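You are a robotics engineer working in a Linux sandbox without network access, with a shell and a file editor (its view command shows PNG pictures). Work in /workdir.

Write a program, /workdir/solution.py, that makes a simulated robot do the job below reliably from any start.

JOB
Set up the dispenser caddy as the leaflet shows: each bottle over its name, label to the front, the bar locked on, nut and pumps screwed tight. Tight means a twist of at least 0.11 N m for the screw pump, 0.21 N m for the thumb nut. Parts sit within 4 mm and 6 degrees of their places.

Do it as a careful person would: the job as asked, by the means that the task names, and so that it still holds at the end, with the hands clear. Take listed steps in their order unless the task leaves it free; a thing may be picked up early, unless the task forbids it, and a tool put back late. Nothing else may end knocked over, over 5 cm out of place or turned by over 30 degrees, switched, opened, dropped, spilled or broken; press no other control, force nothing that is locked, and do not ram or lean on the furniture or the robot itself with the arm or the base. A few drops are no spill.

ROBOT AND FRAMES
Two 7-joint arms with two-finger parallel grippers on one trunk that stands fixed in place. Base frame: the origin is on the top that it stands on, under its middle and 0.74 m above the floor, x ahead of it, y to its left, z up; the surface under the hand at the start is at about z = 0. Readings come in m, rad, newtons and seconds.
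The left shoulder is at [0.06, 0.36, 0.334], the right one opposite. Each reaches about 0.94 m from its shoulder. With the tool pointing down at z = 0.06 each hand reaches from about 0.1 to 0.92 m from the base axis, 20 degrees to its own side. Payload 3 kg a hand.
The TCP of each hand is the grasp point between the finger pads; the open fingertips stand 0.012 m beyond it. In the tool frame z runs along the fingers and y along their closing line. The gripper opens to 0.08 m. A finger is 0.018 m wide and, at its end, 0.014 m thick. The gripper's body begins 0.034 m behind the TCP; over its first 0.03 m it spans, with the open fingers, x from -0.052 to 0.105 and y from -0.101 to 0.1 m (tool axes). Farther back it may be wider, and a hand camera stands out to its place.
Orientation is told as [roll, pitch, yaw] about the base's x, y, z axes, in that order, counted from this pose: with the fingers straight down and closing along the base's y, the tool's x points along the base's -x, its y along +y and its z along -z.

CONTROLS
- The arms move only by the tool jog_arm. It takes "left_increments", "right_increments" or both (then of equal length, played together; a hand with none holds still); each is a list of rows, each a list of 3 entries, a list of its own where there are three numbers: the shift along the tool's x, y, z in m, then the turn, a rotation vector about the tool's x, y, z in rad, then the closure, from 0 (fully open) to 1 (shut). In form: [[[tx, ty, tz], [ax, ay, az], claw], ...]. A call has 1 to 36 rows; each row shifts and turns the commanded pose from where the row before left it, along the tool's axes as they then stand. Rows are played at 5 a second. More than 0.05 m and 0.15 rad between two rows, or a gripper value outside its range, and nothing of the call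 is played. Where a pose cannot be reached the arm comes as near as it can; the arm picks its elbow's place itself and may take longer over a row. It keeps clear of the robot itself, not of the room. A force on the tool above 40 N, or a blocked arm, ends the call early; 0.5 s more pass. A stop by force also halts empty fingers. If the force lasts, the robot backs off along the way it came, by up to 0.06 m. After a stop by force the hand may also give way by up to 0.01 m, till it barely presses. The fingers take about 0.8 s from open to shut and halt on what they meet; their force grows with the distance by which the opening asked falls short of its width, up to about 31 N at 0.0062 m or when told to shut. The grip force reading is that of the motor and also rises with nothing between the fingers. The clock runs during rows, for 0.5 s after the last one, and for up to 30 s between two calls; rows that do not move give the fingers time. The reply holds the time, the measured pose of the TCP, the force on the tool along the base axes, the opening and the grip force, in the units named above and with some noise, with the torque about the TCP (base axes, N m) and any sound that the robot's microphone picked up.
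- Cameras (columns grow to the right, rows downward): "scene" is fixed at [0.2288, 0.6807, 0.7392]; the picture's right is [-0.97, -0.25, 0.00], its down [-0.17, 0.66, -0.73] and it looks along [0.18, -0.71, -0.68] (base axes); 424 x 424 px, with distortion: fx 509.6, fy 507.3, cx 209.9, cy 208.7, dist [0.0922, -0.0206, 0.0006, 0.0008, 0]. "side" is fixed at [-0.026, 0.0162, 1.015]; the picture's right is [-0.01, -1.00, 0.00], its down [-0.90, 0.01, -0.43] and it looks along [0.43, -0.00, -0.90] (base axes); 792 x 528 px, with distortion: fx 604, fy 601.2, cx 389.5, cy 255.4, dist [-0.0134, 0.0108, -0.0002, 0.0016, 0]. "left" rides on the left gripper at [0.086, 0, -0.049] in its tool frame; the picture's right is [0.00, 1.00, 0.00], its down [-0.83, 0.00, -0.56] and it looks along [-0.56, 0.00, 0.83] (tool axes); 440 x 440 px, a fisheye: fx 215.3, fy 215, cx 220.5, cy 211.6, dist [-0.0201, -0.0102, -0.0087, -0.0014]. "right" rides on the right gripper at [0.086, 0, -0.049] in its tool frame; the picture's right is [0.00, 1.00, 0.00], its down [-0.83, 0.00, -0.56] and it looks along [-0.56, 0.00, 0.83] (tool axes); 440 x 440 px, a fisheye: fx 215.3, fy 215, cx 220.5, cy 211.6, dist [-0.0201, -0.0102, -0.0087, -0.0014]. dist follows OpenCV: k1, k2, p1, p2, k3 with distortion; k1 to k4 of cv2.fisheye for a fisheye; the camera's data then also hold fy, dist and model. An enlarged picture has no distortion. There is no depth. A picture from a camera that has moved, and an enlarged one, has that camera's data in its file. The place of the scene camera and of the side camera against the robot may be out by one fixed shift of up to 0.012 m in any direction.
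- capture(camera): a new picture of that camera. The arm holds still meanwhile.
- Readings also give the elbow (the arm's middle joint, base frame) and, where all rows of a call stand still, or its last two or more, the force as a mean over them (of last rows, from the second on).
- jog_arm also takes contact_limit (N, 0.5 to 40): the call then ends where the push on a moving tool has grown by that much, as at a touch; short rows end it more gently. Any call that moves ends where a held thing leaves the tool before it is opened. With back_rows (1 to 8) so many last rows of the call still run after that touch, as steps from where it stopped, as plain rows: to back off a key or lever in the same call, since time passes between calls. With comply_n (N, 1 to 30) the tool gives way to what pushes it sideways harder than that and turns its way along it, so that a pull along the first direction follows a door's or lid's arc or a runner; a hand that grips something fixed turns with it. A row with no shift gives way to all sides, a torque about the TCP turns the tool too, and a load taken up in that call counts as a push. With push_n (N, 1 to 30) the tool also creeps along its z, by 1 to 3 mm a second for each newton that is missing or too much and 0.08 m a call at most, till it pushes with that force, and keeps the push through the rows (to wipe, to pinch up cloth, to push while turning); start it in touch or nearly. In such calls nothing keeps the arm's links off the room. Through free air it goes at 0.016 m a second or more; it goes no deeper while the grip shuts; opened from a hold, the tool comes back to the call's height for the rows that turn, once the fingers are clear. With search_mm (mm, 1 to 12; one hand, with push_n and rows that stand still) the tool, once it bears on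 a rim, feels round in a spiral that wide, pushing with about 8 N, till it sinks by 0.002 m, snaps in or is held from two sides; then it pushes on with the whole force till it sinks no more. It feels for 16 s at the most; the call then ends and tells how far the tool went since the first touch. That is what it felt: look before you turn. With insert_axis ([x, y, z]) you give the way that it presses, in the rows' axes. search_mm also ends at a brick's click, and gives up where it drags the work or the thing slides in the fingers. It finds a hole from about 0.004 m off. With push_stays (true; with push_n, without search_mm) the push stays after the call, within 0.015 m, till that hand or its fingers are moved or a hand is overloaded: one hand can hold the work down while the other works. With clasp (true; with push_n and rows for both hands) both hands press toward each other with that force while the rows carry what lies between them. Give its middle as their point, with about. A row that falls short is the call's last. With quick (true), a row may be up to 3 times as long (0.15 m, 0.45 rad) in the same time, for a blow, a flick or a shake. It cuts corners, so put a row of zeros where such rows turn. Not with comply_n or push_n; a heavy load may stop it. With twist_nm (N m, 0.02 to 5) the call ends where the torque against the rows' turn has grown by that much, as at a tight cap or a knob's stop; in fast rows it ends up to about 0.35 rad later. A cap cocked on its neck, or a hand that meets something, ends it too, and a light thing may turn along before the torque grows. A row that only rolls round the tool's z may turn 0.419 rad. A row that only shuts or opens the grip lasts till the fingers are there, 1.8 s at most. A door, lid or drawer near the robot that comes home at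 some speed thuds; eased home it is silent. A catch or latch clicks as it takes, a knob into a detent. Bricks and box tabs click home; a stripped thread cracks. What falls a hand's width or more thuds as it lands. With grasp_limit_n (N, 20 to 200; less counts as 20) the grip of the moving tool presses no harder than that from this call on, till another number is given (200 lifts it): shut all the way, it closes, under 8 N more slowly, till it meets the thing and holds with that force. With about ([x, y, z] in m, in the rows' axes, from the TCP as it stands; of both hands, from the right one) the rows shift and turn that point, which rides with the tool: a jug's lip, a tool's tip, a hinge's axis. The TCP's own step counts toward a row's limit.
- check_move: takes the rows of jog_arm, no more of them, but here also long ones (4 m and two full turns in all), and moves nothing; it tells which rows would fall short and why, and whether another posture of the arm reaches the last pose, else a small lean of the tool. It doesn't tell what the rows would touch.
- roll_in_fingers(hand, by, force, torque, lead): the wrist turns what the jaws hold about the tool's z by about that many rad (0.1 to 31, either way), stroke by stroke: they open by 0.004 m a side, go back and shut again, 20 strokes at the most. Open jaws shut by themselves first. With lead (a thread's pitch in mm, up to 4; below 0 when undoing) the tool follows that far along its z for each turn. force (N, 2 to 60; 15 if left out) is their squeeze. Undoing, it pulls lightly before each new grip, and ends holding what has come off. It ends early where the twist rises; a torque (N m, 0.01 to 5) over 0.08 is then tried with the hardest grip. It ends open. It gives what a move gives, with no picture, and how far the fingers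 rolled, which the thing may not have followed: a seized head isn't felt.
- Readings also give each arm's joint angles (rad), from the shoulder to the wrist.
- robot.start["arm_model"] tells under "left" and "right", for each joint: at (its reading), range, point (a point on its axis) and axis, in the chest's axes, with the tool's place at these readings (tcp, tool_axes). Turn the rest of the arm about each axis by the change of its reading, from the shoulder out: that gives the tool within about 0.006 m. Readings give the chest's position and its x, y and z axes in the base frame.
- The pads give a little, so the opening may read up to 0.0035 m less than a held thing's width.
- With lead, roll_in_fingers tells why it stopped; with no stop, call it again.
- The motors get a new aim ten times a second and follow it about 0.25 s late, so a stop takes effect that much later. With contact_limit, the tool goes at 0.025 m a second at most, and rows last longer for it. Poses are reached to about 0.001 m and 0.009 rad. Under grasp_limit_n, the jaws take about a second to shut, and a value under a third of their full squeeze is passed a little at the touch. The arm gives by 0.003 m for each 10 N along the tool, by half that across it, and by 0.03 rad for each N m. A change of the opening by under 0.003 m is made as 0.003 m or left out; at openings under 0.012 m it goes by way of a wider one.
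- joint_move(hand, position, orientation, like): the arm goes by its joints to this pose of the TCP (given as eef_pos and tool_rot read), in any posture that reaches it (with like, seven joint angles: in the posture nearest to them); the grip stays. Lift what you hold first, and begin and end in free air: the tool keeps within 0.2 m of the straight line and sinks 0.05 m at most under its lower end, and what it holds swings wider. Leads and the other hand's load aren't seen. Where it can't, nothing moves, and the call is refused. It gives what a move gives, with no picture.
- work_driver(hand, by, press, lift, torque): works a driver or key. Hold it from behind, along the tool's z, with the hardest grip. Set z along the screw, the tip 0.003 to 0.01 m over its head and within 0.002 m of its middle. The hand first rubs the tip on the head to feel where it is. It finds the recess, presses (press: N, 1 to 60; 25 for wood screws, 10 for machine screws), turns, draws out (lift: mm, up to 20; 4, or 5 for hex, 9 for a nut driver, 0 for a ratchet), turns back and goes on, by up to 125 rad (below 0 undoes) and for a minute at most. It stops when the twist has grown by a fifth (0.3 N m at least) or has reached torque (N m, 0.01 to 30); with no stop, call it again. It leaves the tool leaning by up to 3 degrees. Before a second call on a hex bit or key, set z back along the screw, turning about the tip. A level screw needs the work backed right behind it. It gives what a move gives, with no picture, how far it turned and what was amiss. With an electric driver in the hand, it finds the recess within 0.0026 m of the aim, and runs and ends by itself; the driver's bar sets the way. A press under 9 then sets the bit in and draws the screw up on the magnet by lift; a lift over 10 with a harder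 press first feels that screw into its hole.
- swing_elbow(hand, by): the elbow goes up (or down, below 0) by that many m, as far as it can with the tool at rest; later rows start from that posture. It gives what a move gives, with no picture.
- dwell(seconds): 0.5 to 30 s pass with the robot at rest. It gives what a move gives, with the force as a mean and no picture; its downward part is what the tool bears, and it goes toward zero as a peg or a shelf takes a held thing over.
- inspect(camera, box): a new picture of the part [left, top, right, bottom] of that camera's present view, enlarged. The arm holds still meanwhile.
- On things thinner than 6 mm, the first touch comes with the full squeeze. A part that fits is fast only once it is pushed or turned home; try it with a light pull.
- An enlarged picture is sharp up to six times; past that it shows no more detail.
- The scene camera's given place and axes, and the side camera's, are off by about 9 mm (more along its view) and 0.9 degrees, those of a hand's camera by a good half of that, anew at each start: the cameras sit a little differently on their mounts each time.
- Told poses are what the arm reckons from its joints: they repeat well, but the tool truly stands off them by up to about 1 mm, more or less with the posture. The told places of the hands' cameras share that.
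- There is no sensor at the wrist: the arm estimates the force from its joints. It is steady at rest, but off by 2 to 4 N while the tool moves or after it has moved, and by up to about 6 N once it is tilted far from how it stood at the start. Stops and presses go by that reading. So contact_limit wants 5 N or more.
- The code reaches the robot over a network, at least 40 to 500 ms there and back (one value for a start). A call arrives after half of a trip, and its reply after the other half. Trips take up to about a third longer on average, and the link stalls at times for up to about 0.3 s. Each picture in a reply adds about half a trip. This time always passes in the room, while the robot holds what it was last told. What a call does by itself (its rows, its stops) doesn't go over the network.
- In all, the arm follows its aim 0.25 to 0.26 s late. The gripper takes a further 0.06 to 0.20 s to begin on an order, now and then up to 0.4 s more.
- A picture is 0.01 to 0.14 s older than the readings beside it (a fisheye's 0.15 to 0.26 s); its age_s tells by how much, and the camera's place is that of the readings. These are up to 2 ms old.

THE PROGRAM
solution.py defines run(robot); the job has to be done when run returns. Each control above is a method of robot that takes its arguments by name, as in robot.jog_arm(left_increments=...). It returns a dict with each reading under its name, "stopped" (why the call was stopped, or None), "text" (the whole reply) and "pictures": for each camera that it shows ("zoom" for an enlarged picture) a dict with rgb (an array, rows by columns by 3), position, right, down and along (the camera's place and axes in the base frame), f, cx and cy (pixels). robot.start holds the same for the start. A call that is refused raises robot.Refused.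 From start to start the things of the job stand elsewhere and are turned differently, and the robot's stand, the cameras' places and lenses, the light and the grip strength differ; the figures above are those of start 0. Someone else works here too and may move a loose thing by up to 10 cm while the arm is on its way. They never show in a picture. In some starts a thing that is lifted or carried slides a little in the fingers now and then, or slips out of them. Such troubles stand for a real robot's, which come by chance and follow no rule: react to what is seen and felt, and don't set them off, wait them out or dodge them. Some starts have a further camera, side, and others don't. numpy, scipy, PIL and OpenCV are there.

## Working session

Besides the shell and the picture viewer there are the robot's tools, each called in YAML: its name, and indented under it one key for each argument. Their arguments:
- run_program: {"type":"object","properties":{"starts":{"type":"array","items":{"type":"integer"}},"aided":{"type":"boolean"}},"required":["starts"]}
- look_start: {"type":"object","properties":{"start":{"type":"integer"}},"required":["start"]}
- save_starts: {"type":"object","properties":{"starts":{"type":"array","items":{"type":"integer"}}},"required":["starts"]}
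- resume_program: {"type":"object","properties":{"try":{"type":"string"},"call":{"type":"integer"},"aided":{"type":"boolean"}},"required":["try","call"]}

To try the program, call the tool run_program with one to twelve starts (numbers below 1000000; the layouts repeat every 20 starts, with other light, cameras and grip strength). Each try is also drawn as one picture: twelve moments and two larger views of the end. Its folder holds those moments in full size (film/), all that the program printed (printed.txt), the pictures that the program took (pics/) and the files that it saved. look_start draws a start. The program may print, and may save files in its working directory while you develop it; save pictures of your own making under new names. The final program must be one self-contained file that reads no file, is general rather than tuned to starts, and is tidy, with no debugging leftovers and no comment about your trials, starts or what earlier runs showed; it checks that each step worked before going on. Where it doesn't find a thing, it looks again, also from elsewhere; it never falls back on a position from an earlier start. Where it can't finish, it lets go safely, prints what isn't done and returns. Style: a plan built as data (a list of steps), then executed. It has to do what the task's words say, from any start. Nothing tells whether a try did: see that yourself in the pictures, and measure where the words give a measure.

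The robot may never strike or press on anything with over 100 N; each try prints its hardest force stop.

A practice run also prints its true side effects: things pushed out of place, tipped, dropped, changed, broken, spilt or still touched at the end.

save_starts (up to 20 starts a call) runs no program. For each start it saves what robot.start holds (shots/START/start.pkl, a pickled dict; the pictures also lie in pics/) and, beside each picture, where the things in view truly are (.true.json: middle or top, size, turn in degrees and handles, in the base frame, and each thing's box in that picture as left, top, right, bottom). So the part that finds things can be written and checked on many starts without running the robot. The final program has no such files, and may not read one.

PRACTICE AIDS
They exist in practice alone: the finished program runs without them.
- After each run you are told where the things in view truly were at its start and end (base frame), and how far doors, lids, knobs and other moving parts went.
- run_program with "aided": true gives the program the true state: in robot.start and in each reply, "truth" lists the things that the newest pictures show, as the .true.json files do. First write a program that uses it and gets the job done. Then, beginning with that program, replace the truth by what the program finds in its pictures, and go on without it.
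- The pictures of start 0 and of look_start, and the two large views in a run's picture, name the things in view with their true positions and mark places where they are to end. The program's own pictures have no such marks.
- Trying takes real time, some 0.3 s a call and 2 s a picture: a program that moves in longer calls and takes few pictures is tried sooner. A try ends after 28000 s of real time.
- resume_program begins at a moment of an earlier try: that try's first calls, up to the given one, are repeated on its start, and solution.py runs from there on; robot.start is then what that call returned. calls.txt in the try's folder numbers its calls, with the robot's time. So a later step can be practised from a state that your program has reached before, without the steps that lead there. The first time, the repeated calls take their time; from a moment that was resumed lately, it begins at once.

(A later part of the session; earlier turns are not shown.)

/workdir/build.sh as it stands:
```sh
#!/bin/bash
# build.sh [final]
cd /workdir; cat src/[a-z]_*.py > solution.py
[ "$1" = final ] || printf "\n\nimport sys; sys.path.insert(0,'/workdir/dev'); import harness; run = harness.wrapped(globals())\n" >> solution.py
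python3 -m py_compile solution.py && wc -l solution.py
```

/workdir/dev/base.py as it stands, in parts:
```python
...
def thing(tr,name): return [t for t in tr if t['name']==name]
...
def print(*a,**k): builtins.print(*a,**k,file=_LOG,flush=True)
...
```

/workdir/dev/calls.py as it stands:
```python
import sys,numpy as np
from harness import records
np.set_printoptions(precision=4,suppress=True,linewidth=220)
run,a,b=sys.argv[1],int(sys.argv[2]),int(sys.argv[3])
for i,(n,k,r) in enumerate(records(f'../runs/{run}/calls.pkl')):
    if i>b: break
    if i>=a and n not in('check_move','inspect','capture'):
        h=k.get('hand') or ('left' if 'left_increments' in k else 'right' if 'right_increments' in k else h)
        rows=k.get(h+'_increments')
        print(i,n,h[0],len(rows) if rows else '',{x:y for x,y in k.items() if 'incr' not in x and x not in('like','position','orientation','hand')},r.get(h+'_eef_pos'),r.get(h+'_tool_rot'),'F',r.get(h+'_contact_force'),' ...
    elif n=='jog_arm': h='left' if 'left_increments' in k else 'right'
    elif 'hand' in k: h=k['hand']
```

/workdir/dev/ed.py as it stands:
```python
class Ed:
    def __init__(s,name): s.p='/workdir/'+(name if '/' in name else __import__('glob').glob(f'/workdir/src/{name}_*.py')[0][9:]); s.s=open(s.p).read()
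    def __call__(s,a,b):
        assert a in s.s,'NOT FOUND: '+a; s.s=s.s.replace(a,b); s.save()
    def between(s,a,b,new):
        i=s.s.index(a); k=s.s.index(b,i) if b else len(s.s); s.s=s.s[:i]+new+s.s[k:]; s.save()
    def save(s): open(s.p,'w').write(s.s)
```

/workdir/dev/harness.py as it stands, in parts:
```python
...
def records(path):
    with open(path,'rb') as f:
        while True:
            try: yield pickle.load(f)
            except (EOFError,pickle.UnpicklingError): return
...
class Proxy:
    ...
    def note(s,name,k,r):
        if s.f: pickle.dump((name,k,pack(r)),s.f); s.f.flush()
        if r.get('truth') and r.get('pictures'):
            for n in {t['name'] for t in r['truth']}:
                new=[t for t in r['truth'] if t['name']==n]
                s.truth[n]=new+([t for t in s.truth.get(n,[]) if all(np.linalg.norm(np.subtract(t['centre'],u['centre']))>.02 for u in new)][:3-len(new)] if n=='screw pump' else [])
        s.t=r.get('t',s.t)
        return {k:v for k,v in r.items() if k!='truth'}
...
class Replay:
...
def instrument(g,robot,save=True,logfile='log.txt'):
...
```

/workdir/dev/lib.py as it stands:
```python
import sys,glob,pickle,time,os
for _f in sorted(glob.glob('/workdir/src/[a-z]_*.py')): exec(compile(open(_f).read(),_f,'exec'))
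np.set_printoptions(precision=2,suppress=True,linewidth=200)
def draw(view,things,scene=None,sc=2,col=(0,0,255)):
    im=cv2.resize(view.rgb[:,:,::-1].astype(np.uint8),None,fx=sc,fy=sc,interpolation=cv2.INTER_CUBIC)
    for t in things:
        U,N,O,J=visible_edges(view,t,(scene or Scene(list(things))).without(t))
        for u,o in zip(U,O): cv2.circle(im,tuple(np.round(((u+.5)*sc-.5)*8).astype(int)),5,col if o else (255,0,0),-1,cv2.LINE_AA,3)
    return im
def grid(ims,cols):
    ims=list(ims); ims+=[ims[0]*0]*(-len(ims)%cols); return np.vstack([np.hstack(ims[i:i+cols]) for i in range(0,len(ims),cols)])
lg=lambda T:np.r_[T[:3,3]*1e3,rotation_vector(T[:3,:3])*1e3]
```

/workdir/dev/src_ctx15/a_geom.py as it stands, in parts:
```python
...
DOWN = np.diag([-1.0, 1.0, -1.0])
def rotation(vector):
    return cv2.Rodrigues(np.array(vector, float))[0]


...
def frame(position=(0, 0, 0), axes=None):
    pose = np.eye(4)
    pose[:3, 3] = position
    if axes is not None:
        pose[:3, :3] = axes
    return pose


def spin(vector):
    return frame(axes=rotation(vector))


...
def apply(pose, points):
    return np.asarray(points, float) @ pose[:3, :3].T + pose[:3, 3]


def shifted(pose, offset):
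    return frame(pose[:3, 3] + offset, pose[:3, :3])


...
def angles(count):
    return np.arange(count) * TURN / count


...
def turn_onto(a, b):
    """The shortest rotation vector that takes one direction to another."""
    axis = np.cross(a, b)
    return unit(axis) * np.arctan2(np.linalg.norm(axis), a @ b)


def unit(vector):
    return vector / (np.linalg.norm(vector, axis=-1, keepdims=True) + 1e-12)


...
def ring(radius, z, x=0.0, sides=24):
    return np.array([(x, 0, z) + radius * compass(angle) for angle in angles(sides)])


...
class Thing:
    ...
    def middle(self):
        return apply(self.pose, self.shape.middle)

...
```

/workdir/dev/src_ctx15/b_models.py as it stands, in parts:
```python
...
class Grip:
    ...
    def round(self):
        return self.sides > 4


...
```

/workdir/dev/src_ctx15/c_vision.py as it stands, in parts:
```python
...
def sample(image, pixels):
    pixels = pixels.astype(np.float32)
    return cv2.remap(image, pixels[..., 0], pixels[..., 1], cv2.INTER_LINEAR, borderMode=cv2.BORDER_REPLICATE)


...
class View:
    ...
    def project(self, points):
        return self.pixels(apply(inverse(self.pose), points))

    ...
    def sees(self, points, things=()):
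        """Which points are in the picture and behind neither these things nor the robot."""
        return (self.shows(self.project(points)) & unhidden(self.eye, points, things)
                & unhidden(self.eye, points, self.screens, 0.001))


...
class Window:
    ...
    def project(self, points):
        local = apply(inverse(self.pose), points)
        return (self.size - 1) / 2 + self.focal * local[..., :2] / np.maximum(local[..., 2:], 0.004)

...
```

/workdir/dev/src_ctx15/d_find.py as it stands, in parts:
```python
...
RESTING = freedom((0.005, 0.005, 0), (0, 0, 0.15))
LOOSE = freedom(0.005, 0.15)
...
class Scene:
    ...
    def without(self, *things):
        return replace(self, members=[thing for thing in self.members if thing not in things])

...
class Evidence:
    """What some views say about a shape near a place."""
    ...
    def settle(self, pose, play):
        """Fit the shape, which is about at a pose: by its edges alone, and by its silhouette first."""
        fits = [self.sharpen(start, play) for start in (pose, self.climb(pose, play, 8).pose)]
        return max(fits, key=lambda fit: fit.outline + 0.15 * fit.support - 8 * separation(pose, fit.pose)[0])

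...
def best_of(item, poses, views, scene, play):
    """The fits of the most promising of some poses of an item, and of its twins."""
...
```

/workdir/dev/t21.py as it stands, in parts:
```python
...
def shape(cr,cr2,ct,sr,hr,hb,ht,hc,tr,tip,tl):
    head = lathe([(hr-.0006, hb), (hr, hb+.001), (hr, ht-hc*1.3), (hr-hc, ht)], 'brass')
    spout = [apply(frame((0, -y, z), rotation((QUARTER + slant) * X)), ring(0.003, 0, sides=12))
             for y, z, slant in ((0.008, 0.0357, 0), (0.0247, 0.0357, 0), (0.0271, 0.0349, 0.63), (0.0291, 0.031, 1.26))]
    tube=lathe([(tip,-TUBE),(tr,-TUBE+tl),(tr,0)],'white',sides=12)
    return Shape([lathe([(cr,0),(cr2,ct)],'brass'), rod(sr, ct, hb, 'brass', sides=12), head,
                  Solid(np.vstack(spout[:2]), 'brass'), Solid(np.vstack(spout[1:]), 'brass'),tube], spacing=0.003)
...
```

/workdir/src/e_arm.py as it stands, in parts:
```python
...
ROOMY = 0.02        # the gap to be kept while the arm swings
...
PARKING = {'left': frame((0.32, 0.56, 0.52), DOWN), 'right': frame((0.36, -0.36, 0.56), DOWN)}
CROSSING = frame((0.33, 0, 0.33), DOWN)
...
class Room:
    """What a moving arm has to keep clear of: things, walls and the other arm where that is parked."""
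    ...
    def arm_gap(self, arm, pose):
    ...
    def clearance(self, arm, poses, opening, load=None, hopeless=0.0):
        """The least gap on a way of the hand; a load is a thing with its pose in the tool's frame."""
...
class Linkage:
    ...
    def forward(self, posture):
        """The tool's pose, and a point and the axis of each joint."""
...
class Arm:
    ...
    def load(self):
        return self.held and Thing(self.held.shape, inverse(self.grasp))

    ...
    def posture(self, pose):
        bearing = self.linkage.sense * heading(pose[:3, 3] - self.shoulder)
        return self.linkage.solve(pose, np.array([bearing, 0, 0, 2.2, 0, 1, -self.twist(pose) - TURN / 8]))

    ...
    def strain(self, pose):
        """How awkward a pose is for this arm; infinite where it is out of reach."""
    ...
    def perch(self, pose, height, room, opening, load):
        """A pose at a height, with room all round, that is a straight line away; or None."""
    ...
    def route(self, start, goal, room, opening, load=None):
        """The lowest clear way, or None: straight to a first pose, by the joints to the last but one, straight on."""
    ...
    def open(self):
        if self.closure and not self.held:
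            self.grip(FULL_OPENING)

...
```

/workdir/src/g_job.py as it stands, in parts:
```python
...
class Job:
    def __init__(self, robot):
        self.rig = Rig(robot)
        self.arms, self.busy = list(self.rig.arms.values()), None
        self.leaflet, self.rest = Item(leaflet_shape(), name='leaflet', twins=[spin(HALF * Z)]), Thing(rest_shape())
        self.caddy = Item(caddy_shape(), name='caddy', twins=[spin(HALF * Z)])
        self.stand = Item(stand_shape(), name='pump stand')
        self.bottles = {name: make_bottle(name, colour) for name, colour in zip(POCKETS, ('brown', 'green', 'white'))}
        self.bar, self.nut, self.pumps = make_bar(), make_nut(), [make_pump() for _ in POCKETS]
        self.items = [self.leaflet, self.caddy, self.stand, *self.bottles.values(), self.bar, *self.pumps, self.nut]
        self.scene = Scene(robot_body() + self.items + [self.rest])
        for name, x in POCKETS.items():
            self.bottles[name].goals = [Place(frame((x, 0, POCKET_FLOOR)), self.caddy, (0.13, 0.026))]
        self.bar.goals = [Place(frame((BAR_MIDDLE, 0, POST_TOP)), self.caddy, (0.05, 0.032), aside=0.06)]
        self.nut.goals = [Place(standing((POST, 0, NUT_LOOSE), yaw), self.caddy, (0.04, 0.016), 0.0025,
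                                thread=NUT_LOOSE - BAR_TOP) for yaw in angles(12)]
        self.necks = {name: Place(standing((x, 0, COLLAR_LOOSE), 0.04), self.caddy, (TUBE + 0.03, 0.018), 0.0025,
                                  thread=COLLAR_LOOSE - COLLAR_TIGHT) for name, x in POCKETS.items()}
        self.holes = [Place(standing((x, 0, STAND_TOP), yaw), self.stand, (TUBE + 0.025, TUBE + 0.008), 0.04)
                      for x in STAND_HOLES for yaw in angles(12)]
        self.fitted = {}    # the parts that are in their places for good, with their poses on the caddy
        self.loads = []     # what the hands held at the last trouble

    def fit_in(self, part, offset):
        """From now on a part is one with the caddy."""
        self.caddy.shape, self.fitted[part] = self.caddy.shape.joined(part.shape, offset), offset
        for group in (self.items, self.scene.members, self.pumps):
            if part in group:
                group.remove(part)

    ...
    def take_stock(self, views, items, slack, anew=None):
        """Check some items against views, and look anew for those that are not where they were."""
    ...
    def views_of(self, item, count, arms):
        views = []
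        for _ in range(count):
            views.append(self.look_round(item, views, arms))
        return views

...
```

```bash
cd /workdir/dev && cat > /tmp/e2.py <<'EOF'
from ed import Ed
d=Ed('d')
d('''            thing.pose = frame(thing.pose[:3, 3], rotation(turn_onto(pose[:3, 2], thing.pose[:3, 2])) @ pose[:3, :3])
''','''            thing.pose = frame(thing.pose[:3, 3], rotation(turn_onto(pose[:3, 2], thing.pose[:3, 2])) @ pose[:3, :3])
            outline += 0.15 * self.bore(thing.pose)
''')
d('''    def sharpen(self, pose, play):''','''    def bore(self, pose):
        """From -1 to 1: whether a dark bore shows in the underside of a turned shape; 0 where no view faces that."""
        votes = []
        for view in (view.detail for view in self.views if view.detail):
            points = apply(pose, np.vstack([ring(0.002, 0), ring(0.007, 0)]))
            if pose[:3, 2] @ unit(pose[:3, 3] - view.eye) > 0.3 and view.sees(points, self.scene.things).all():
                inner, outer = sample(view.smooth, view.project(points)[None]).reshape(2, -1).mean(1)
                votes.append(np.clip((outer - inner) / 0.15 - 1, -1, 1))
        return np.mean(votes or 0)

    def sharpen(self, pose, play):''')
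d('''        for rest in item.rests if item.shape.turned and middle[2] < 0.03 else ():
            poses = [spin(yaw * Z) @ rest for yaw in angles(8)]
            poses = [shifted(pose, (middle - apply(pose, item.shape.middle)) * (1, 1, 0)) for pose in poses]
            best = max([best] + best_of(item, poses, views, scene, RESTING), key=lambda fit: fit.merit)
        free = Evidence(item.shape, middle, views, scene).settle(best.pose, LOOSE)
''','''        evidence = Evidence(item.shape, middle, views, scene)
        for rest in item.rests if item.shape.turned and middle[2] < 0.03 else ():
            for pose in (spin(yaw * Z) @ rest for yaw in angles(1 if abs(rest[2, 2]) > 0.99 else 16)):
                pose = shifted(pose, (middle - apply(pose, item.shape.middle)) * (1, 1, 0))
                best = max(best, evidence.sharpen(evidence.sharpen(pose, RESTING).pose, RESTING), key=lambda fit: fit.merit)
        free = evidence.settle(best.pose, LOOSE)
''')
EOF
PYTHONPATH=. python3 /tmp/e2.py; cd .. && ./build.sh; grep -H "locate nut v2" runs/0[3-5]*/log.txt | grep -v "T0$" | cut -c1-190; nproc; head -12 dev/t6.py
```

```text
2312 solution.py
runs/030_start4/log.txt:[ 852  1394 1361]  locate nut v2 s0.8 m0.85 o0.67 sc14 [ 475.9 -446.3    4.1] y-107 t40.4 err[-0.2  1.1 -0.9] dy-81 T42
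runs/031_start0/log.txt:[ 387   608  625]  locate nut v2 s0.7 m0.80 o0.72 sc12 [189.5 -94.3  21. ] y0 t180.0 err[ 0.5 -1.3 -0.5] dy99 T180
runs/031_start0/log.txt:[ 429   679  686]  locate nut v2 s0.7 m0.77 o0.69 sc10 [ 251.2 -125.4   14.8] y-90 t90.0 err[-0.3 -1.4 -0.2] dy179 T90
runs/031_start0/log.txt:[ 488   784  759]  locate nut v2 s0.8 m0.81 o0.60 sc12 [546.3 426.9  21. ] y-10 t180.0 err[ 0.3  0.9 -0.5] dy-39 T180
runs/031_start0/log.txt:[ 534   857  823]  locate nut v2 s0.7 m0.80 o0.70 sc11 [477.6 408.4  14.8] y-44 t90.0 err[ 1.3  0.9 -0.2] dy-1 T90
runs/031_start0/log.txt:[ 582   946  910]  locate nut v2 s0.7 m0.78 o0.66 sc11 [ 339.6 -480.3   14.8] y44 t90.0 err[-0.5 -0.2 -0.2] dy-2 T90
runs/036_start35/log.txt:[ 400   624  740]  locate nut v2 s0.2 m0.90 o0.45 sc4 [369.2 -48.  105.2] y-41 t0.0 err[ 0.2 -0.  -2.3] dy-166 T27
runs/049_start80/log.txt:[ 431   854 1477]  locate nut v2 s0.7 m0.76 o0.56 sc11 [ 331.5 -155.5   21. ] y49 t180.0 err[ 0.5  0.5 -0.5] dy-172 T180
runs/049_start80/log.txt:[ 487   998 1630]  locate nut v2 s0.7 m0.77 o0.54 sc12 [ 303.9 -168.6   21. ] y48 t180.0 err[-0.1 -0.6 -0.5] dy-165 T180
runs/049_start80/log.txt:[ 549  1157 1819]  locate nut v2 s0.5 m0.63 o0.58 sc6 [ 133.7 -252.3   21. ] y47 t180.0 err[ 1.7 -0.3 -0.5] dy-178 T180
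runs/049_start80/log.txt:[ 589  1261 2001]  locate nut v2 s0.7 m0.75 o0.60 sc11 [ 338.1 -481.3   14.8] y176 t90.0 err[ 0.8 -0.8 -0.2] dy-5 T90
runs/051_start118/log.txt:[ 390   681 1176]  locate nut v2 s0.8 m0.82 o0.69 sc13 [ 332.8 -259.6   21. ] y2 t180.0 err[ 0.8 -0.6 -0.5] dy168 T180
runs/051_start118/log.txt:[ 442   792 1324]  locate nut v2 s0.7 m0.78 o0.58 sc11 [430.2 570.6   0. ] y0 t0.0 err[ 0.2  3.6 -4.5] dy-180 T90
runs/051_start118/log.txt:[ 626  1065 1681]  locate nut v2 s0.7 m0.79 o0.57 sc11 [437.2 567.1   0. ] y-95 t0.0 err[ 2.2 -1.9 -4.5] dy-127 T90
runs/051_start118/log.txt:[ 729  1263 1884]  locate nut v2 s0.8 m0.82 o0.55 sc12 [328.8 614.5  21. ] y-0 t180.0 err[ 0.8  0.5 -0.5] dy-40 T180
runs/051_start118/log.txt:[ 773  1360 1994]  locate nut v2 s0.7 m0.78 o0.59 sc9 [423.6 561.2  14.8] y91 t90.0 err[ 0.1  0.4 -0.2] dy1 T90
2
import sys; sys.path.insert(0,'/workdir/dev')
exec(open('/workdir/dev/lib.py').read())
import harness
def views_of(run,lo=0,hi=10**9):
    """(index, side, View with detail, truth) for every capture in a run"""
    R=list(harness.records(run+'/calls.pkl')); M={'left':Camera(),'right':Camera()}
    class Rb: start=R[0][2]
    rig=Rig(Rb); out=[]
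    for i,(n,k,r) in enumerate(R):
        if 'refused' in r: continue
        rig.readings.update(r)
        if not lo<=i<=hi: continue
```

```bash
cd /workdir/dev && cat lib.py | head -5; cat > t18.py <<'EOF'
"""t18.py RUN... : redo every two-view 'locate nut' of these runs (with the recorded pose as the former one, and lost)"""
import sys,re; sys.path.insert(0,'/workdir/dev')
import bench,t6
from bench import *
g=vars(t6); P=None
for name in sys.argv[1:]:
    run='/workdir/runs/'+name
    calls=[int(l[1:5]) for l in open(run+'/log.txt') if 'locate nut v2' in l and os.path.exists(f'{run}/state_{int(l[1:5])}.pkl')]
    if not calls: continue
    V,M=views_of(run,min(calls)-16,max(calls)+1)
    if P is None: P=harness.instrument(g,harness.Replay(run+'/calls.pkl',0),False,'/dev/null')
    for c in calls:
        S=pickle.load(open(f'{run}/state_{c}.pkl','rb'))
        for s,(e,t) in zip(('left','right'),S['cams']): M[s].error,M[s].table=e,t
        views=[v for v in V if v.i<=c][-2:]
        for v in views:
            if v.truth: P.note('x',{},dict(truth=v.truth,pictures={'a':1}))
        for lost in (0,1):
            j=g['Job'](P); j.rest.pose=S['rest']; j.scene.left,j.scene.right,j.scene.back=S['table']
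            for i,p in zip(j.all,S['poses']): i.pose=p
            for i,o in S['fitted']: j.fit_in(j.all[i],o)
            old=j.nut.pose; t0=time.time()
            if lost:
                if old[2,3]>.05: continue
                j.nut.pose=None
            j.take_stock(views,[j.nut],.001,j.nut)
            f=j.nut.pose is not None and g['evidence_on'](j.nut,views,j.scene)
            print(name,c,lost,g['err'](j.nut),'bore',f and round(float(f.bore(j.nut.pose)),2),f'{time.time()-t0:.0f}s',flush=True)
EOF
export OMP_NUM_THREADS=1; python3 t18.py 051_start118 049_start80 > /tmp/o1.txt 2>&1 & python3 t18.py 031_start0 030_start4 036_start35 051_start120 051_start111 > /tmp/o2.txt 2>&1; wait; cat /tmp/o1.txt /tmp/o2.txt | cut -c1-150
```

```text
import sys,glob,pickle,time,os
for _f in sorted(glob.glob('/workdir/src/[a-z]_*.py')): exec(compile(open(_f).read(),_f,'exec'))
np.set_printoptions(precision=2,suppress=True,linewidth=200)
def draw(view,things,scene=None,sc=2,col=(0,0,255)):
    im=cv2.resize(view.rgb[:,:,::-1].astype(np.uint8),None,fx=sc,fy=sc,interpolation=cv2.INTER_CUBIC)
051_start118 333 0 [ 299.3 -211.3    0. ] y0 t0.0 err[ 1.3  0.7 -0.5] dy126 T0 bore 0.0 9s
051_start118 333 1 [ 299.3 -211.3    0. ] y0 t0.0 err[ 1.3  0.7 -0.5] dy126 T0 bore 0.0 11s
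051_start118 390 0 [ 332.8 -259.6   21. ] y2 t180.0 err[ 0.8 -0.6 -0.5] dy168 T180 bore 1.0 9s
051_start118 390 1 [ 332.8 -259.6   21. ] y19 t180.0 err[ 0.8 -0.6 -0.5] dy-175 T180 bore 1.0 11s
051_start118 442 0 [430.4 556.9  14.8] y1 t90.0 err[ 0.2  0.4 -0.2] dy-179 T90 bore 1.0 9s
051_start118 442 1 [430.4 556.9  14.8] y-179 t90.0 err[ 0.2  0.4 -0.2] dy1 T90 bore 1.0 10s
051_start118 626 0 [430.3 579.3  14.8] y-153 t90.0 err[ 0.1  1.  -0.2] dy175 T90 bore 1.0 10s
051_start118 626 1 [430.2 579.2  14.8] y28 t90.0 err[ 0.2  1.  -0.2] dy-4 T90 bore 1.0 11s
051_start118 677 0 [419.5 584.4   0. ] y5 t0.0 err[ 0.5  0.4 -0.5] dy-65 T0 bore 0.0 9s
051_start118 677 1 [419.4 584.4  -0. ] y-49 t0.0 err[ 0.4  0.4 -0.5] dy-119 T0 bore 0.0 11s
051_start118 729 0 [328.8 614.6  21. ] y-0 t180.0 err[ 0.8  0.6 -0.5] dy-40 T180 bore 1.0 10s
051_start118 729 1 [328.7 614.7  21. ] y25 t180.0 err[ 0.7  0.7 -0.5] dy-15 T180 bore 1.0 10s
051_start118 773 0 [423.6 561.3  14.8] y91 t90.0 err[ 0.1  0.4 -0.2] dy1 T90 bore 1.0 9s
051_start118 773 1 [423.6 561.2  14.8] y91 t90.0 err[ 0.1  0.4 -0.2] dy1 T90 bore 1.0 12s
051_start118 903 0 [390.6 -91.9 110.6] y45 t0.0 err[ 0.6  0.1 -0.9] dy43 T0 bore 0.0 1s
049_start80 381 0 [ 254.9 -115.2    0. ] y90 t0.0 err[ 1.9  0.8 -0.5] dy-176 T0 bore 0.0 9s
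049_start80 381 1 [ 254.8 -115.2    0. ] y-48 t0.0 err[ 1.8  0.8 -0.5] dy46 T0 bore 0.0 11s
049_start80 431 0 [ 331.5 -155.5   21. ] y49 t180.0 err[ 0.5  0.5 -0.5] dy-172 T180 bore 1.0 9s
049_start80 431 1 [ 331.7 -155.7   21. ] y6 t180.0 err[ 0.7  0.3 -0.5] dy145 T180 bore 1.0 10s
049_start80 487 0 [ 304.2 -167.9   21. ] y49 t180.0 err[ 0.2  0.1 -0.5] dy-164 T180 bore 1.0 9s
049_start80 487 1 [ 303.9 -168.8   21. ] y0 t180.0 err[-0.1 -0.8 -0.5] dy147 T180 bore 1.0 11s
049_start80 549 0 [ 133.8 -252.5   21. ] y47 t180.0 err[ 1.8 -0.5 -0.5] dy-178 T180 bore 1.0 13s
049_start80 549 1 [ 133.6 -252.3   21. ] y-100 t180.0 err[ 1.6 -0.3 -0.5] dy35 T180 bore 1.0 12s
049_start80 589 0 [ 338.2 -481.5   14.8] y-138 t90.0 err[ 0.4 -1.  -0.2] dy41 T90 bore 1.0 9s
049_start80 589 1 [ 338.3 -481.6   14.8] y180 t90.0 err[ 0.4 -1.1 -0.2] dy-1 T90 bore 1.0 10s
049_start80 639 0 [446.1 -40.5 111. ] y-52 t0.0 err[ 0.1 -0.5 -0.5] dy172 T0 bore 0.0 1s
031_start0 338 0 [ 254.3 -116.1    0. ] y7 t0.0 err[ 1.3 -0.1 -0.5] dy101 T0 bore 0.0 9s
031_start0 338 1 [ 254.3 -116.1    0. ] y0 t0.0 err[ 1.3 -0.1 -0.5] dy94 T0 bore 0.0 11s
031_start0 387 0 [189.5 -94.3  21. ] y0 t180.0 err[ 0.5 -1.3 -0.5] dy99 T180 bore 1.0 9s
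031_start0 387 1 [189.5 -94.3  21. ] y0 t180.0 err[ 0.5 -1.3 -0.5] dy99 T180 bore 1.0 11s
031_start0 429 0 [ 251.2 -125.5   14.8] y-45 t90.0 err[-0.3 -1.5 -0.2] dy-136 T90 bore 1.0 10s
031_start0 429 1 [ 251.2 -125.5   14.8] y-90 t90.0 err[-0.3 -1.5 -0.2] dy179 T90 bore 1.0 10s
031_start0 488 0 [546.1 427.   21. ] y50 t180.0 err[ 0.1  1.  -0.5] dy21 T180 bore 1.0 10s
031_start0 488 1 [546.7 426.7  21. ] y-112 t180.0 err[ 0.7  0.7 -0.5] dy-141 T180 bore 1.0 11s
031_start0 534 0 [476.1 409.5  14.8] y163 t90.0 err[ 0.8  1.  -0.2] dy-154 T90 bore 1.0 9s
031_start0 534 1 [476.1 409.5  14.8] y-36 t90.0 err[ 0.9  1.  -0.2] dy7 T90 bore 1.0 11s
031_start0 582 0 [ 339.6 -480.4   14.8] y44 t90.0 err[-0.5 -0.3 -0.2] dy-2 T90 bore 0.0 9s
031_start0 582 1 [ 339.6 -480.4   14.8] y48 t90.0 err[-0.5 -0.3 -0.2] dy2 T90 bore 0.0 10s
031_start0 631 0 [445.9 -41.  110.5] y7 t0.0 err[-0.1 -1.  -1. ] dy-26 T0 bore 0.0 1s
030_start4 806 0 [225.8 -76.2   0. ] y60 t0.0 err[ 0.8  0.8 -0.5] dy69 T0 bore 0.0 8s
030_start4 806 1 [225.  -77.3  -0. ] y-154 t0.0 err[ 0.  -0.3 -0.5] dy-145 T0 bore 0.0 10s
030_start4 852 0 [ 475.9 -446.3    4.1] y47 t40.4 err[-0.2  1.1 -0.9] dy73 T42 bore 0.0 8s
030_start4 852 1 [ 475.9 -446.3    4. ] y-41 t40.6 err[-0.3  1.  -1. ] dy-15 T42 bore 0.0 12s
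036_start35 337 0 [ 297.8 -219.1    0. ] y0 t0.0 err[-0.2  0.9 -0.5] dy-152 T0 bore 0.0 8s
036_start35 337 1 [ 297.8 -219.1    0. ] y0 t0.0 err[-0.2  0.9 -0.5] dy-152 T0 bore 0.0 10s
036_start35 400 0 [369.  -48.  105.2] y-41 t0.0 err[ 0.  -0.  -2.3] dy-166 T27 bore 0.0 6s
051_start120 383 0 [ 254. -117.    0.] y55 t0.0 err[ 1.  -1.  -0.5] dy149 T0 bore 0.0 9s
051_start120 383 1 [ 254.  -116.9    0. ] y0 t0.0 err[ 1.  -0.9 -0.5] dy94 T0 bore 0.0 11s
051_start120 515 0 [446.2 -40.3 110.2] y89 t0.0 err[ 0.2 -0.3 -1.3] dy134 T0 bore 0.0 1s
051_start111 516 0 [ 169.5 -225.3    0. ] y-15 t0.0 err[ 0.5  0.7 -0.5] dy42 T0 bore 0.0 9s
051_start111 516 1 [ 169.5 -225.4    0. ] y0 t0.0 err[ 0.5  0.6 -0.5] dy57 T0 bore 0.0 13s
051_start111 560 0 [307.7   4.6 110.5] y-22 t0.0 err[-0.3  0.6 -1. ] dy45 T0 bore 0.0 1s
```

```bash
cd /workdir/dev && cat > /tmp/e3.py <<'EOF'
from ed import Ed
d=Ed('d')
d('''                best = max(best, evidence.sharpen(evidence.sharpen(pose, RESTING).pose, RESTING), key=lambda fit: fit.merit)
''','''                rival = evidence.sharpen(evidence.sharpen(pose, RESTING).pose, RESTING)
                best = rival if rival.merit > best.merit else best
''')
EOF
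PYTHONPATH=. python3 /tmp/e3.py; awk -F'[][]' '{split($2,a," "); if ((a[1]>=760 && a[1]<=830)||(a[1]>=950 && a[1]<=970)) print}' ../runs/051_start121/log.txt | grep -vE "check_move|stops so far" | cut -c1-170; python3 calls.py 051_start121 768 781 | cut -c1-150; ls ../runs/051_start121/state_* | sed 's/.*state_//;s/.pkl//' | sort -n | tr '\n' ' '; cat d3.py
```

```text
[ 767  1247 1896]  refit caddy s0.5 m0.73 o0.80 d [-0.1  0.1  0. ] [0.  0.  0.1] [350.3  74.3   0. ] y-87 t0.0 err[-1.7  0.3  1. ] dy-0 T0
[ 767  1247 1897]  refit nut s0.3 m0.92 o0.61 d [ 0.5 -0.2 -0.4] [0. 0. 0.] [356.6 -37.7 103.4] y-130 t0.0 err[-1.4  0.3 -1.1] dy29 T0
[ 767  1247 1897] ## done: screw the nut tight
[ 779  1259 1912]  locate pump v2 s0.6 m0.82 o0.64 sc27 [ 415.  -211.8   94. ] y-114 t0.0 err[ 0.1 -0.2 -0.5] dy-0 T0
[ 779  1259 1919] ## trouble: there is no clear way for the left arm
[ 807  1309 1959]  locate pump v2 s0.7 m0.83 o0.75 sc31 [ 440.1 -152.3   94. ] y-121 t0.0 err[-1.4  0.2 -0.5] dy1 T0
[ 810  1309 1969] PICK pump right spot[ 0.   0.  18.5] z[ 0.  0. -1.] x[0.5  0.87 0.  ] out [  0.   0. 108.]
[ 816  1327 1975]  refit pump s0.9 m0.92 o0.75 d [0.6 0.1 0. ] [0.  0.  0.6] [ 440.6 -152.2   94. ] y-121 t0.0 err[-0.8  0.2 -0.5] dy1 T0
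[ 827  1344 1996]  refit pump s0.1 m0.73 o0.82 d [-0.4  0.5 -0.1] [-0.2 -0.1 -0.2] [349.  100.8 222.4] y-85 t0.4 err[-0.6  1.  -0.1] dy1 T0
[ 827  1344 1997]  refit caddy s0.6 m0.74 o0.78 d [ 1.  -0.7  0. ] [0.  0.  0.2] [351.4  73.6   0. ] y-87 t0.0 err[-0.6 -0.4  3.5] dy0 T0
[ 950  1538 2213]  refit caddy s0.6 m0.77 o0.76 d [-0.2 -0.3  0. ] [0.  0.  0.1] [351.   73.8   0. ] y-87 t0.0 err[-1.  -0.2  3.5] dy0 T0
[ 950  1538 2214]  refit pump s0.4 m0.84 o0.73 d [-0.1  0.2  0.6] [ 0.   0.  -4.7] [349.6 100.  107.9] y-88 t0.0 err[-0.1  0.7 -0.6] dy-0 T0
[ 950  1538 2214] ## done: screw a pump tight on the conditioner
[ 963  1553 2231]  locate pump v2 s0.6 m0.82 o0.68 sc27 [ 414.9 -211.2   94. ] y-115 t0.0 err[-0.   0.4 -0.5] dy-1 T0
[ 963  1553 2235] ## trouble: there is no clear way for the left arm
769 joint_move l  {} [0.4362, -0.1515, 0.1985] [0.002, -0.203, -1.964] F [0.6, 2.2, 2.9] T [-0.44, -0.08, -0.1] w 0.0406 0.1 
770 jog_arm l 1 {'grasp_limit_n': 200} [0.4362, -0.1514, 0.1987] [0.004, -0.203, -1.964] F [0.7, 1.9, 3.0] T [-0.34, -0.09, 0.0] w 0.0797 0.1 
771 dwell l  {'seconds': 0.6} [0.4362, -0.1515, 0.1987] [0.004, -0.203, -1.964] F [0.5, 1.9, 3.1] T [-0.33, -0.1, 0.0] w 0.0797 0.0 
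772 dwell l  {'seconds': 0.6} [0.4362, -0.1515, 0.1987] [0.004, -0.203, -1.964] F [0.5, 2.0, 3.0] T [-0.34, -0.1, 0.0] w 0.0797 0.1 
776 joint_move l  {} [0.4668, -0.2643, 0.1721] [0.002, 0.093, 2.353] F [1.8, 0.6, 2.4] T [-0.02, 0.04, 0.03] w 0.0797 0.1 
777 dwell l  {'seconds': 0.6} [0.4668, -0.2642, 0.1721] [0.002, 0.094, 2.355] F [1.8, 0.5, 2.4] T [-0.01, 0.04, 0.03] w 0.0797 0.0 
780 dwell l  {'seconds': 1} [0.4668, -0.2642, 0.1721] [0.002, 0.094, 2.355] F [2.0, 0.4, 2.5] T [-0.01, 0.05, 0.02] w 0.0797 0.0 
781 joint_move l  {} [0.5396, -0.0488, 0.2504] [-0.061, -0.012, -2.95] F [-0.3, 0.7, 0.3] T [-0.33, -0.07, 0.24] w 0.0797 0.1 
103 146 192 204 248 260 304 314 357 402 412 456 767 779 807 850 950 963 993 1035 1140 1156 1192 1247 1351 """d3.py RUN STATE partname : planner diagnosis on a recorded state"""
import sys,collections; __name__='x'; exec(open('sim.py').read()); exec(open('d2.py').read().split('\n',1)[1].split('o=J.plan_pick')[0])
def load(run,N):
    n=int(run.split('start')[1])%20; rb=Fake(n); j=J(rb); rb.job=j; j.log=[]; S=pickle.load(open(f'/workdir/runs/{run}/state_{N}.pkl','rb')); A=list(j.items)
    j.rest.pose=j.rest0=S['rest']; j.scene.left,j.scene.right,j.scene.back=S['table']
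    for i,p in zip(A,S['poses']): i.pose=p
    for i,o in S['fitted']: j.fit_in(A[i],o)
    return j
if sys.argv[0]=='d3.py':
    j=load(*sys.argv[1:3]); w=sys.argv[3]; part=j.pump_for(w) if w in POCKETS else getattr(j,w,None) or j.bottles[w[:-1]]
    diag(j,part)
```

```bash
cd /workdir/dev && cat > d12.py <<'EOF'
import sys; exec(open('d3.py').read().split("if sys.argv[0]")[0])
j=load('051_start121',779); arm=j.rig.arms['left']
start=frame((0.4668,-0.2642,0.1721),Rotation.from_euler('xyz',[0.002,0.094,2.355]).as_matrix()@DOWN)
j.rig.readings['left_eef_pos']=start[:3,3]; j.rig.readings['left_tool_rot']=[0.002,0.094,2.355]
room=Room(j.scene); print('complete',room.complete,'strain',arm.strain(start),arm.posture(start),'clear',room.clearance(arm,[start],.08),room.arm_gap(arm,start))
for goal in (PARKING['left'],CROSSING):
  for h in (0,.13,.17,.21,.26,.31,.37,.44):
    a=arm.perch(start,h,room,.08,None); b=arm.perch(goal,h,room,.08,None)
    print(h,None if a is None else a[:3,3],None if b is None else b[:3,3])
    if a is not None and b is not None:
        pa,pb=arm.posture(a),arm.posture(b); print('    ',np.array([room.clearance(arm,[arm.linkage.forward(p)[0]],.08,None,-1) for p in np.linspace(pa,pb,12)])*1e3)
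  print(arm.route(start,goal,room,.08) is not None)
print(arm.route(CROSSING,PARKING['left'],room,.08) is not None)
EOF
OMP_NUM_THREADS=1 python3 d12.py 2>&1 | tail -40
```

```text
complete True strain 1.275070215473813 [ 1.    0.73 -0.    1.42 -0.02  0.89 -2.92] clear 0.030201638078023108 0.030201638078023108
0 [ 0.47 -0.26  0.17] [0.32 0.56 0.52]
     [ 30.2   40.    18.29 -16.1  -17.69 -20.56   1.79  40.    40.    40.    40.    40.  ]
0.13 [ 0.47 -0.26  0.17] [0.32 0.56 0.52]
     [ 30.2   40.    18.29 -16.1  -17.69 -20.56   1.79  40.    40.    40.    40.    40.  ]
0.17 [ 0.47 -0.26  0.17] [0.32 0.56 0.52]
     [ 30.2   40.    18.29 -16.1  -17.69 -20.56   1.79  40.    40.    40.    40.    40.  ]
0.21 [ 0.53 -0.26  0.21] [0.32 0.56 0.52]
     [ 28.41  25.75 -26.97 -53.13 -46.62 -41.67 -12.57  35.68  40.    40.    40.    40.  ]
0.26 None [0.32 0.56 0.52]
0.31 None [0.32 0.56 0.52]
0.37 None [0.32 0.56 0.52]
0.44 None [0.32 0.56 0.52]
False
0 [ 0.47 -0.26  0.17] [0.33 0.   0.33]
     [30.2  23.69 19.02 16.48 16.21 18.23 22.36 28.33 35.81 40.   40.   40.  ]
0.13 [ 0.47 -0.26  0.17] [0.33 0.   0.33]
     [30.2  23.69 19.02 16.48 16.21 18.23 22.36 28.33 35.81 40.   40.   40.  ]
0.17 [ 0.47 -0.26  0.17] [0.33 0.   0.33]
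     [30.2  23.69 19.02 16.48 16.21 18.23 22.36 28.33 35.81 40.   40.   40.  ]
0.21 [ 0.53 -0.26  0.21] [0.33 0.   0.33]
     [28.41 21.78 16.74 13.66 12.83 14.42 18.37 24.49 32.46 40.   40.   40.  ]
0.26 None [0.33 0.   0.33]
0.31 None [0.33 0.   0.33]
0.37 None [0.33 0.   0.37]
0.44 None [0.33 0.   0.44]
False
True
```

```bash
cd /workdir/dev && cat >> d12.py <<'EOF'
for d in (.1,.15,.2):
  for up in (0,.05):
    a=shifted(start,d*Y+up*Z); print(d,up,arm.route(start,a,room,.08) is not None,arm.route(a,PARKING['left'],room,.08) is not None)
EOF
OMP_NUM_THREADS=1 python3 d12.py 2>&1 | tail -6
```

```text
0.1 0 True True
0.1 0.05 True True
0.15 0 True True
0.15 0.05 True True
0.2 0 True True
0.2 0.05 True True
```

```bash
cd /workdir/dev && cat > /tmp/e4.py <<'EOF'
from ed import Ed
g=Ed('g')
g.between('''        """Move a hand: directly''','''                for route in routes:''','''        """Move a hand: directly, or by way of its parking place, the middle of the table or a step to its side."""
        room = Room(self.scene.without(arm.held))
        for via in ([], [PARKING[arm.side]], [CROSSING], [shifted(arm.pose, 0.4 * arm.shoulder * Y + 0.05 * Z)]):
            routes = [arm.route(a, b, room, arm.opening, arm.load) for a, b in zip([arm.pose] + via, via + [goal])]
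            if all(routes) and room.clearance(arm, via, arm.opening, arm.load) > ROOMY:
''')
EOF
PYTHONPATH=. python3 /tmp/e4.py; ls ../runs/051_start121 | grep -v state_; python3 - <<'EOF'
import harness,glob,numpy as np
D=[];B=[]
for run in sorted(glob.glob('/workdir/runs/051_*')+glob.glob('/workdir/runs/049_*')):
    T=[r['truth'] for n,k,r in harness.records(run+'/calls.pkl') if n=='capture' and r.get('truth')]
    t=T[-1]; c=[x for x in t if x['name']=='dispenser caddy']
    if not c: continue
    p=[round((x['yaw']-c[0]['yaw']+180)%360-180) for x in t if x['name']=='screw pump' and abs(x['centre'][2]-.09)<.003]
    b=[round((x['yaw']-c[0]['yaw']+180)%360-180) for x in t if 'bottle' in x['name'] and abs(x['centre'][2]-.064)<.003]
    print(run[-12:],p,b); D+=p; B+=b
print(np.mean(D),np.std(D),np.mean(B),np.std(B))
EOF
```

```text
calls.pkl
calls.txt
film
film.png
log.txt
pics
printed.txt
solution.py
049_start100 [] [0, 0]
049_start104 [-1, -1, 3] [-2, -2, -2]
049_start107 [0, 0, 0] [-2, -2, -2]
049_start110 [-1, 0, 0] [-2, -3, -3]
/049_start67 [1, 0, -4] [-3, -3, -3]
/049_start79 [] [0, 0, 1]
/049_start80 [0, 1, 0] [-2, -2, -2]
/049_start84 [0, -4, 0] [-2, -2, -2]
/049_start87 [0, -2, 2] [-3, -3, -3]
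/049_start90 [0, 1, 0] [-2, -2, -2]
/049_start94 [-3, 0, 1] [-2, -2, -2]
/049_start97 [1, 1, -4] [-1, -2, -2]
051_start111 [1, 1, -4] [-2, -2, -2]
051_start112 [1, 1, 1] [-2, -2, -2]
051_start114 [-1, 0, 1] [-2, -2, -2]
051_start115 [1, 0, -3] [-2, -2, -2]
051_start116 [1, -1, 0] [-2, -2, -2]
051_start117 [0, -6, 0] [-2, -2, -2]
051_start118 [-1, 0, 1] [-2, -2, -2]
051_start120 [-1, 0, -5] [-2, -2, -2]
051_start121 [-1, -2, -3] [-2, -2, -2]
051_start122 [2, -1, 0] [-2, -2, -2]
051_start124 [0, -1, -3] [-3, -3, -3]
051_start127 [] [-1, 0, 0]
-0.49206349206349204 1.7626910872256178 -1.9154929577464788 0.8004660415990321
```

```bash
cd /workdir/dev && sed -i 's/standing((x, 0, COLLAR_LOOSE), 0.04)/standing((x, 0, COLLAR_LOOSE), 0.06)/' ../src/g_job.py && cat runsim.sh && grep -n "stopped\|class Fake" -A0 sim.py | head; cd .. && ./build.sh && awk 'length>120' solution.py | head -3; cd dev; (SG=1 ./runsim.sh > /tmp/runsim.txt 2>&1 &) ; sleep 570; cat /tmp/s1.txt /tmp/s2.txt | cut -c1-160 | tail -30
```

```text
export OMP_NUM_THREADS=1; cd /workdir/dev; M=$1; (timeout 570 python3 sim.py $M 13 1 2 3 4 10 11 12 14 0 > /tmp/s1.txt 2>&1 & timeout 570 python3 sim.py $M 5 6 7 8 9 15 16 17 18 19 > /tmp/s2.txt 2>&1; wait); cat /tmp/s1.txt /tmp/s2.txt | cut -c1-330
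5:class Fake:
--
11:        r={'stopped':None,'text':'',f'{side}_eef_pos':pose[:3,3],f'{side}_tool_rot':Rotation.from_matrix(pose[:3,:3]@DOWN).as_euler('xyz')}
--
22:        r[f'{side}_gripper_width']=w; r['stopped']='torque' if 'twist_nm' in k and s.job.nut.goals[0].turned>37.9 else None; return r
--
25:    def dwell(s,**k): return dict(stopped=None)
2313 solution.py
13 OK 26s calls 410 wall 0.14 sham:l30>cadd30 cond:r30>cadd30 body:r15>cadd15 bar:r15>cadd15 nut:r15>cadd15rrrrrrrrrrrrrrr pump:r0>cadd0rrrrr pump:r0>cadd0rrrrr
1 OK 53s calls 478 wall 0.10 sham:l45>TABLE45 sham:l15>cadd15 cond:l45>cadd45 body:l0>cadd0 [1.5] bar:l0>cadd0 nut:l0>cadd0lllllllllllllll pump:r15>cadd15rllll 
2 OK 90s calls 484 wall 0.09 sham:l45>cadd45 cond:l45(55s)>TABLE45 cond:l30>TABLE60 cond:l0>cadd0 body:r15>cadd15 bar:r0>cadd0 nut:l0>cadd0lllllllllllllll pump:
3 OK 43s calls 459 wall 0.12 sham:l30>TABLE30 sham:l15>cadd15 cond:r15>cadd15 body:l15>cadd15 bar:l15>cadd15 nut:l15>cadd15lllllllllllllll pump:l15>cadd15lllll 
4 OK 56s calls 470 wall 0.09 sham:l45>TABLE45 sham:l15>cadd15 cond:r15>cadd15 body:l15>cadd15 bar:r15>cadd15 nut:r15>cadd15rrrrrrrrrrrrrrr pump:r15>cadd15rrrrr 
10 OK 60s calls 501 wall 0.01 sham:l15>cadd15 cond:r30>cadd30 body:l15>cadd15 bar:r0>TABLE0 bar:r0>cadd0 nut:l30>cadd30rrrrrrrrrrrrrrr pump:r15>cadd15rrrrr pump
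11 OK 52s calls 467 wall 0.10 sham:l30>cadd30 cond:l45>TABLE45 cond:l0>cadd0 body:l30>cadd30 [1.5] bar:r0>cadd0 nut:l15>cadd15lllllllllllllll pump:r15>cadd15rll
12 OK 37s calls 425 wall 0.15 sham:l15>cadd15 [1.7] cond:l30>cadd30 body:l15>cadd15 bar:r0>cadd0 nut:l15>cadd15lllllllllllllll pump:r15>cadd15rrrrr pump:r0>cadd
14 OK 46s calls 439 wall 0.08 sham:l0>cadd0 cond:l30>cadd30 body:l0>cadd0 bar:l0>cadd0 nut:l15>cadd15lllllllllllllll pump:r15>cadd15rllll pump:r15>cadd15rrrrr [
0 OK 68s calls 504 wall 0.11 sham:l0>cadd0 cond:r30>cadd30 body:l0>cadd0 [1.5] bar:l0>cadd0 nut:l15>cadd15lllllllllllllll pump:r0>cadd0rllll pump:r30>pump60 pum
5 OK 32s calls 417 wall 0.10 sham:l0>cadd0 cond:l30>cadd30 body:l0>cadd0 bar:l15>cadd15 nut:l0>cadd0lllllllllllllll pump:l0>cadd0lllll pump:l0>cadd0lllll pump:r
6 OK 42s calls 463 wall 0.06 sham:r30>cadd30 cond:l30>cadd30 body:l0>cadd0 bar:l0>cadd0 nut:l15>cadd15lllllllllllllll pump:r15>cadd15rllll pump:r15>cadd15rrrrr 
7 OK 38s calls 459 wall 0.13 sham:l45>cadd45 cond:r15>cadd15 body:r0>cadd0 bar:l15>cadd15 nut:r45>cadd45rrrrrrrrrrrrrrr pump:r45>cadd45rllll pump:r45>cadd45rrrr
8 OK 32s calls 440 wall 0.07 sham:l15>cadd15 cond:l15>cadd15 body:l0>cadd0 bar:l0>cadd0 nut:r30>cadd30rrrrrrrrrrrrrrr pump:r0>cadd0rrrrr pump:r0>cadd0rrrrr pump
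9 OK 25s calls 419 wall 0.12 sham:l30>cadd30 cond:r15>cadd15 body:r15>cadd15 bar:r15>cadd15 nut:l15>cadd15lllllllllllllll pump:r15>cadd15rrrrr pump:r15>cadd15rr
15 OK 30s calls 432 wall 0.06 sham:l30>cadd30 cond:r15>cadd15 body:r0>cadd0 bar:r0>cadd0 [1.9] nut:r15>cadd15rrrrrrrrrrrrrrr pump:r15>cadd15rllll pump:r0>cadd0r
16 OK 71s calls 477 wall 0.11 sham:l45>cadd45 cond:l30>cadd30 body:l0>cadd0 [1.5] bar:l0>TABLE0 bar:l0>cadd0 nut:l15>cadd15lllllllllllllll pump:r15>cadd15rrrrr 
17 OK 45s calls 445 wall 0.05 sham:l45>TABLE45 sham:l0>cadd0 cond:l45>cadd45 body:l15>cadd15 bar:l15>cadd15 nut:l15>cadd15lllllllllllllll pump:r15>cadd15rllll p
18 OK 31s calls 422 wall 0.06 sham:l0>cadd0 cond:r15>cadd15 body:l0>cadd0 bar:l0>cadd0 nut:r15>cadd15rrrrrrrrrrrrrrr pump:r0>cadd0rrrrr pump:r0>cadd0rrrrr pump:
19 OK 66s calls 428 wall 0.09 sham:l30>cadd30 cond:r15>cadd15 body:l0>cadd0 bar:l0>cadd0 FINE nut:l15>cadd15lllllllllllllll pump:r15>cadd15rllll pump:r15>cadd15
```

```bash
cd /workdir && ls dev/extra.py 2>&1 | tail -1; tail -2 solution.py | cut -c1-100; df -h /workdir | tail -1
```

```text
ls: cannot access 'dev/extra.py': No such file or directory

import sys; sys.path.insert(0,'/workdir/dev'); import harness; run = harness.wrapped(globals())
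/dev/vda        252G   12G   70G  15% /
```

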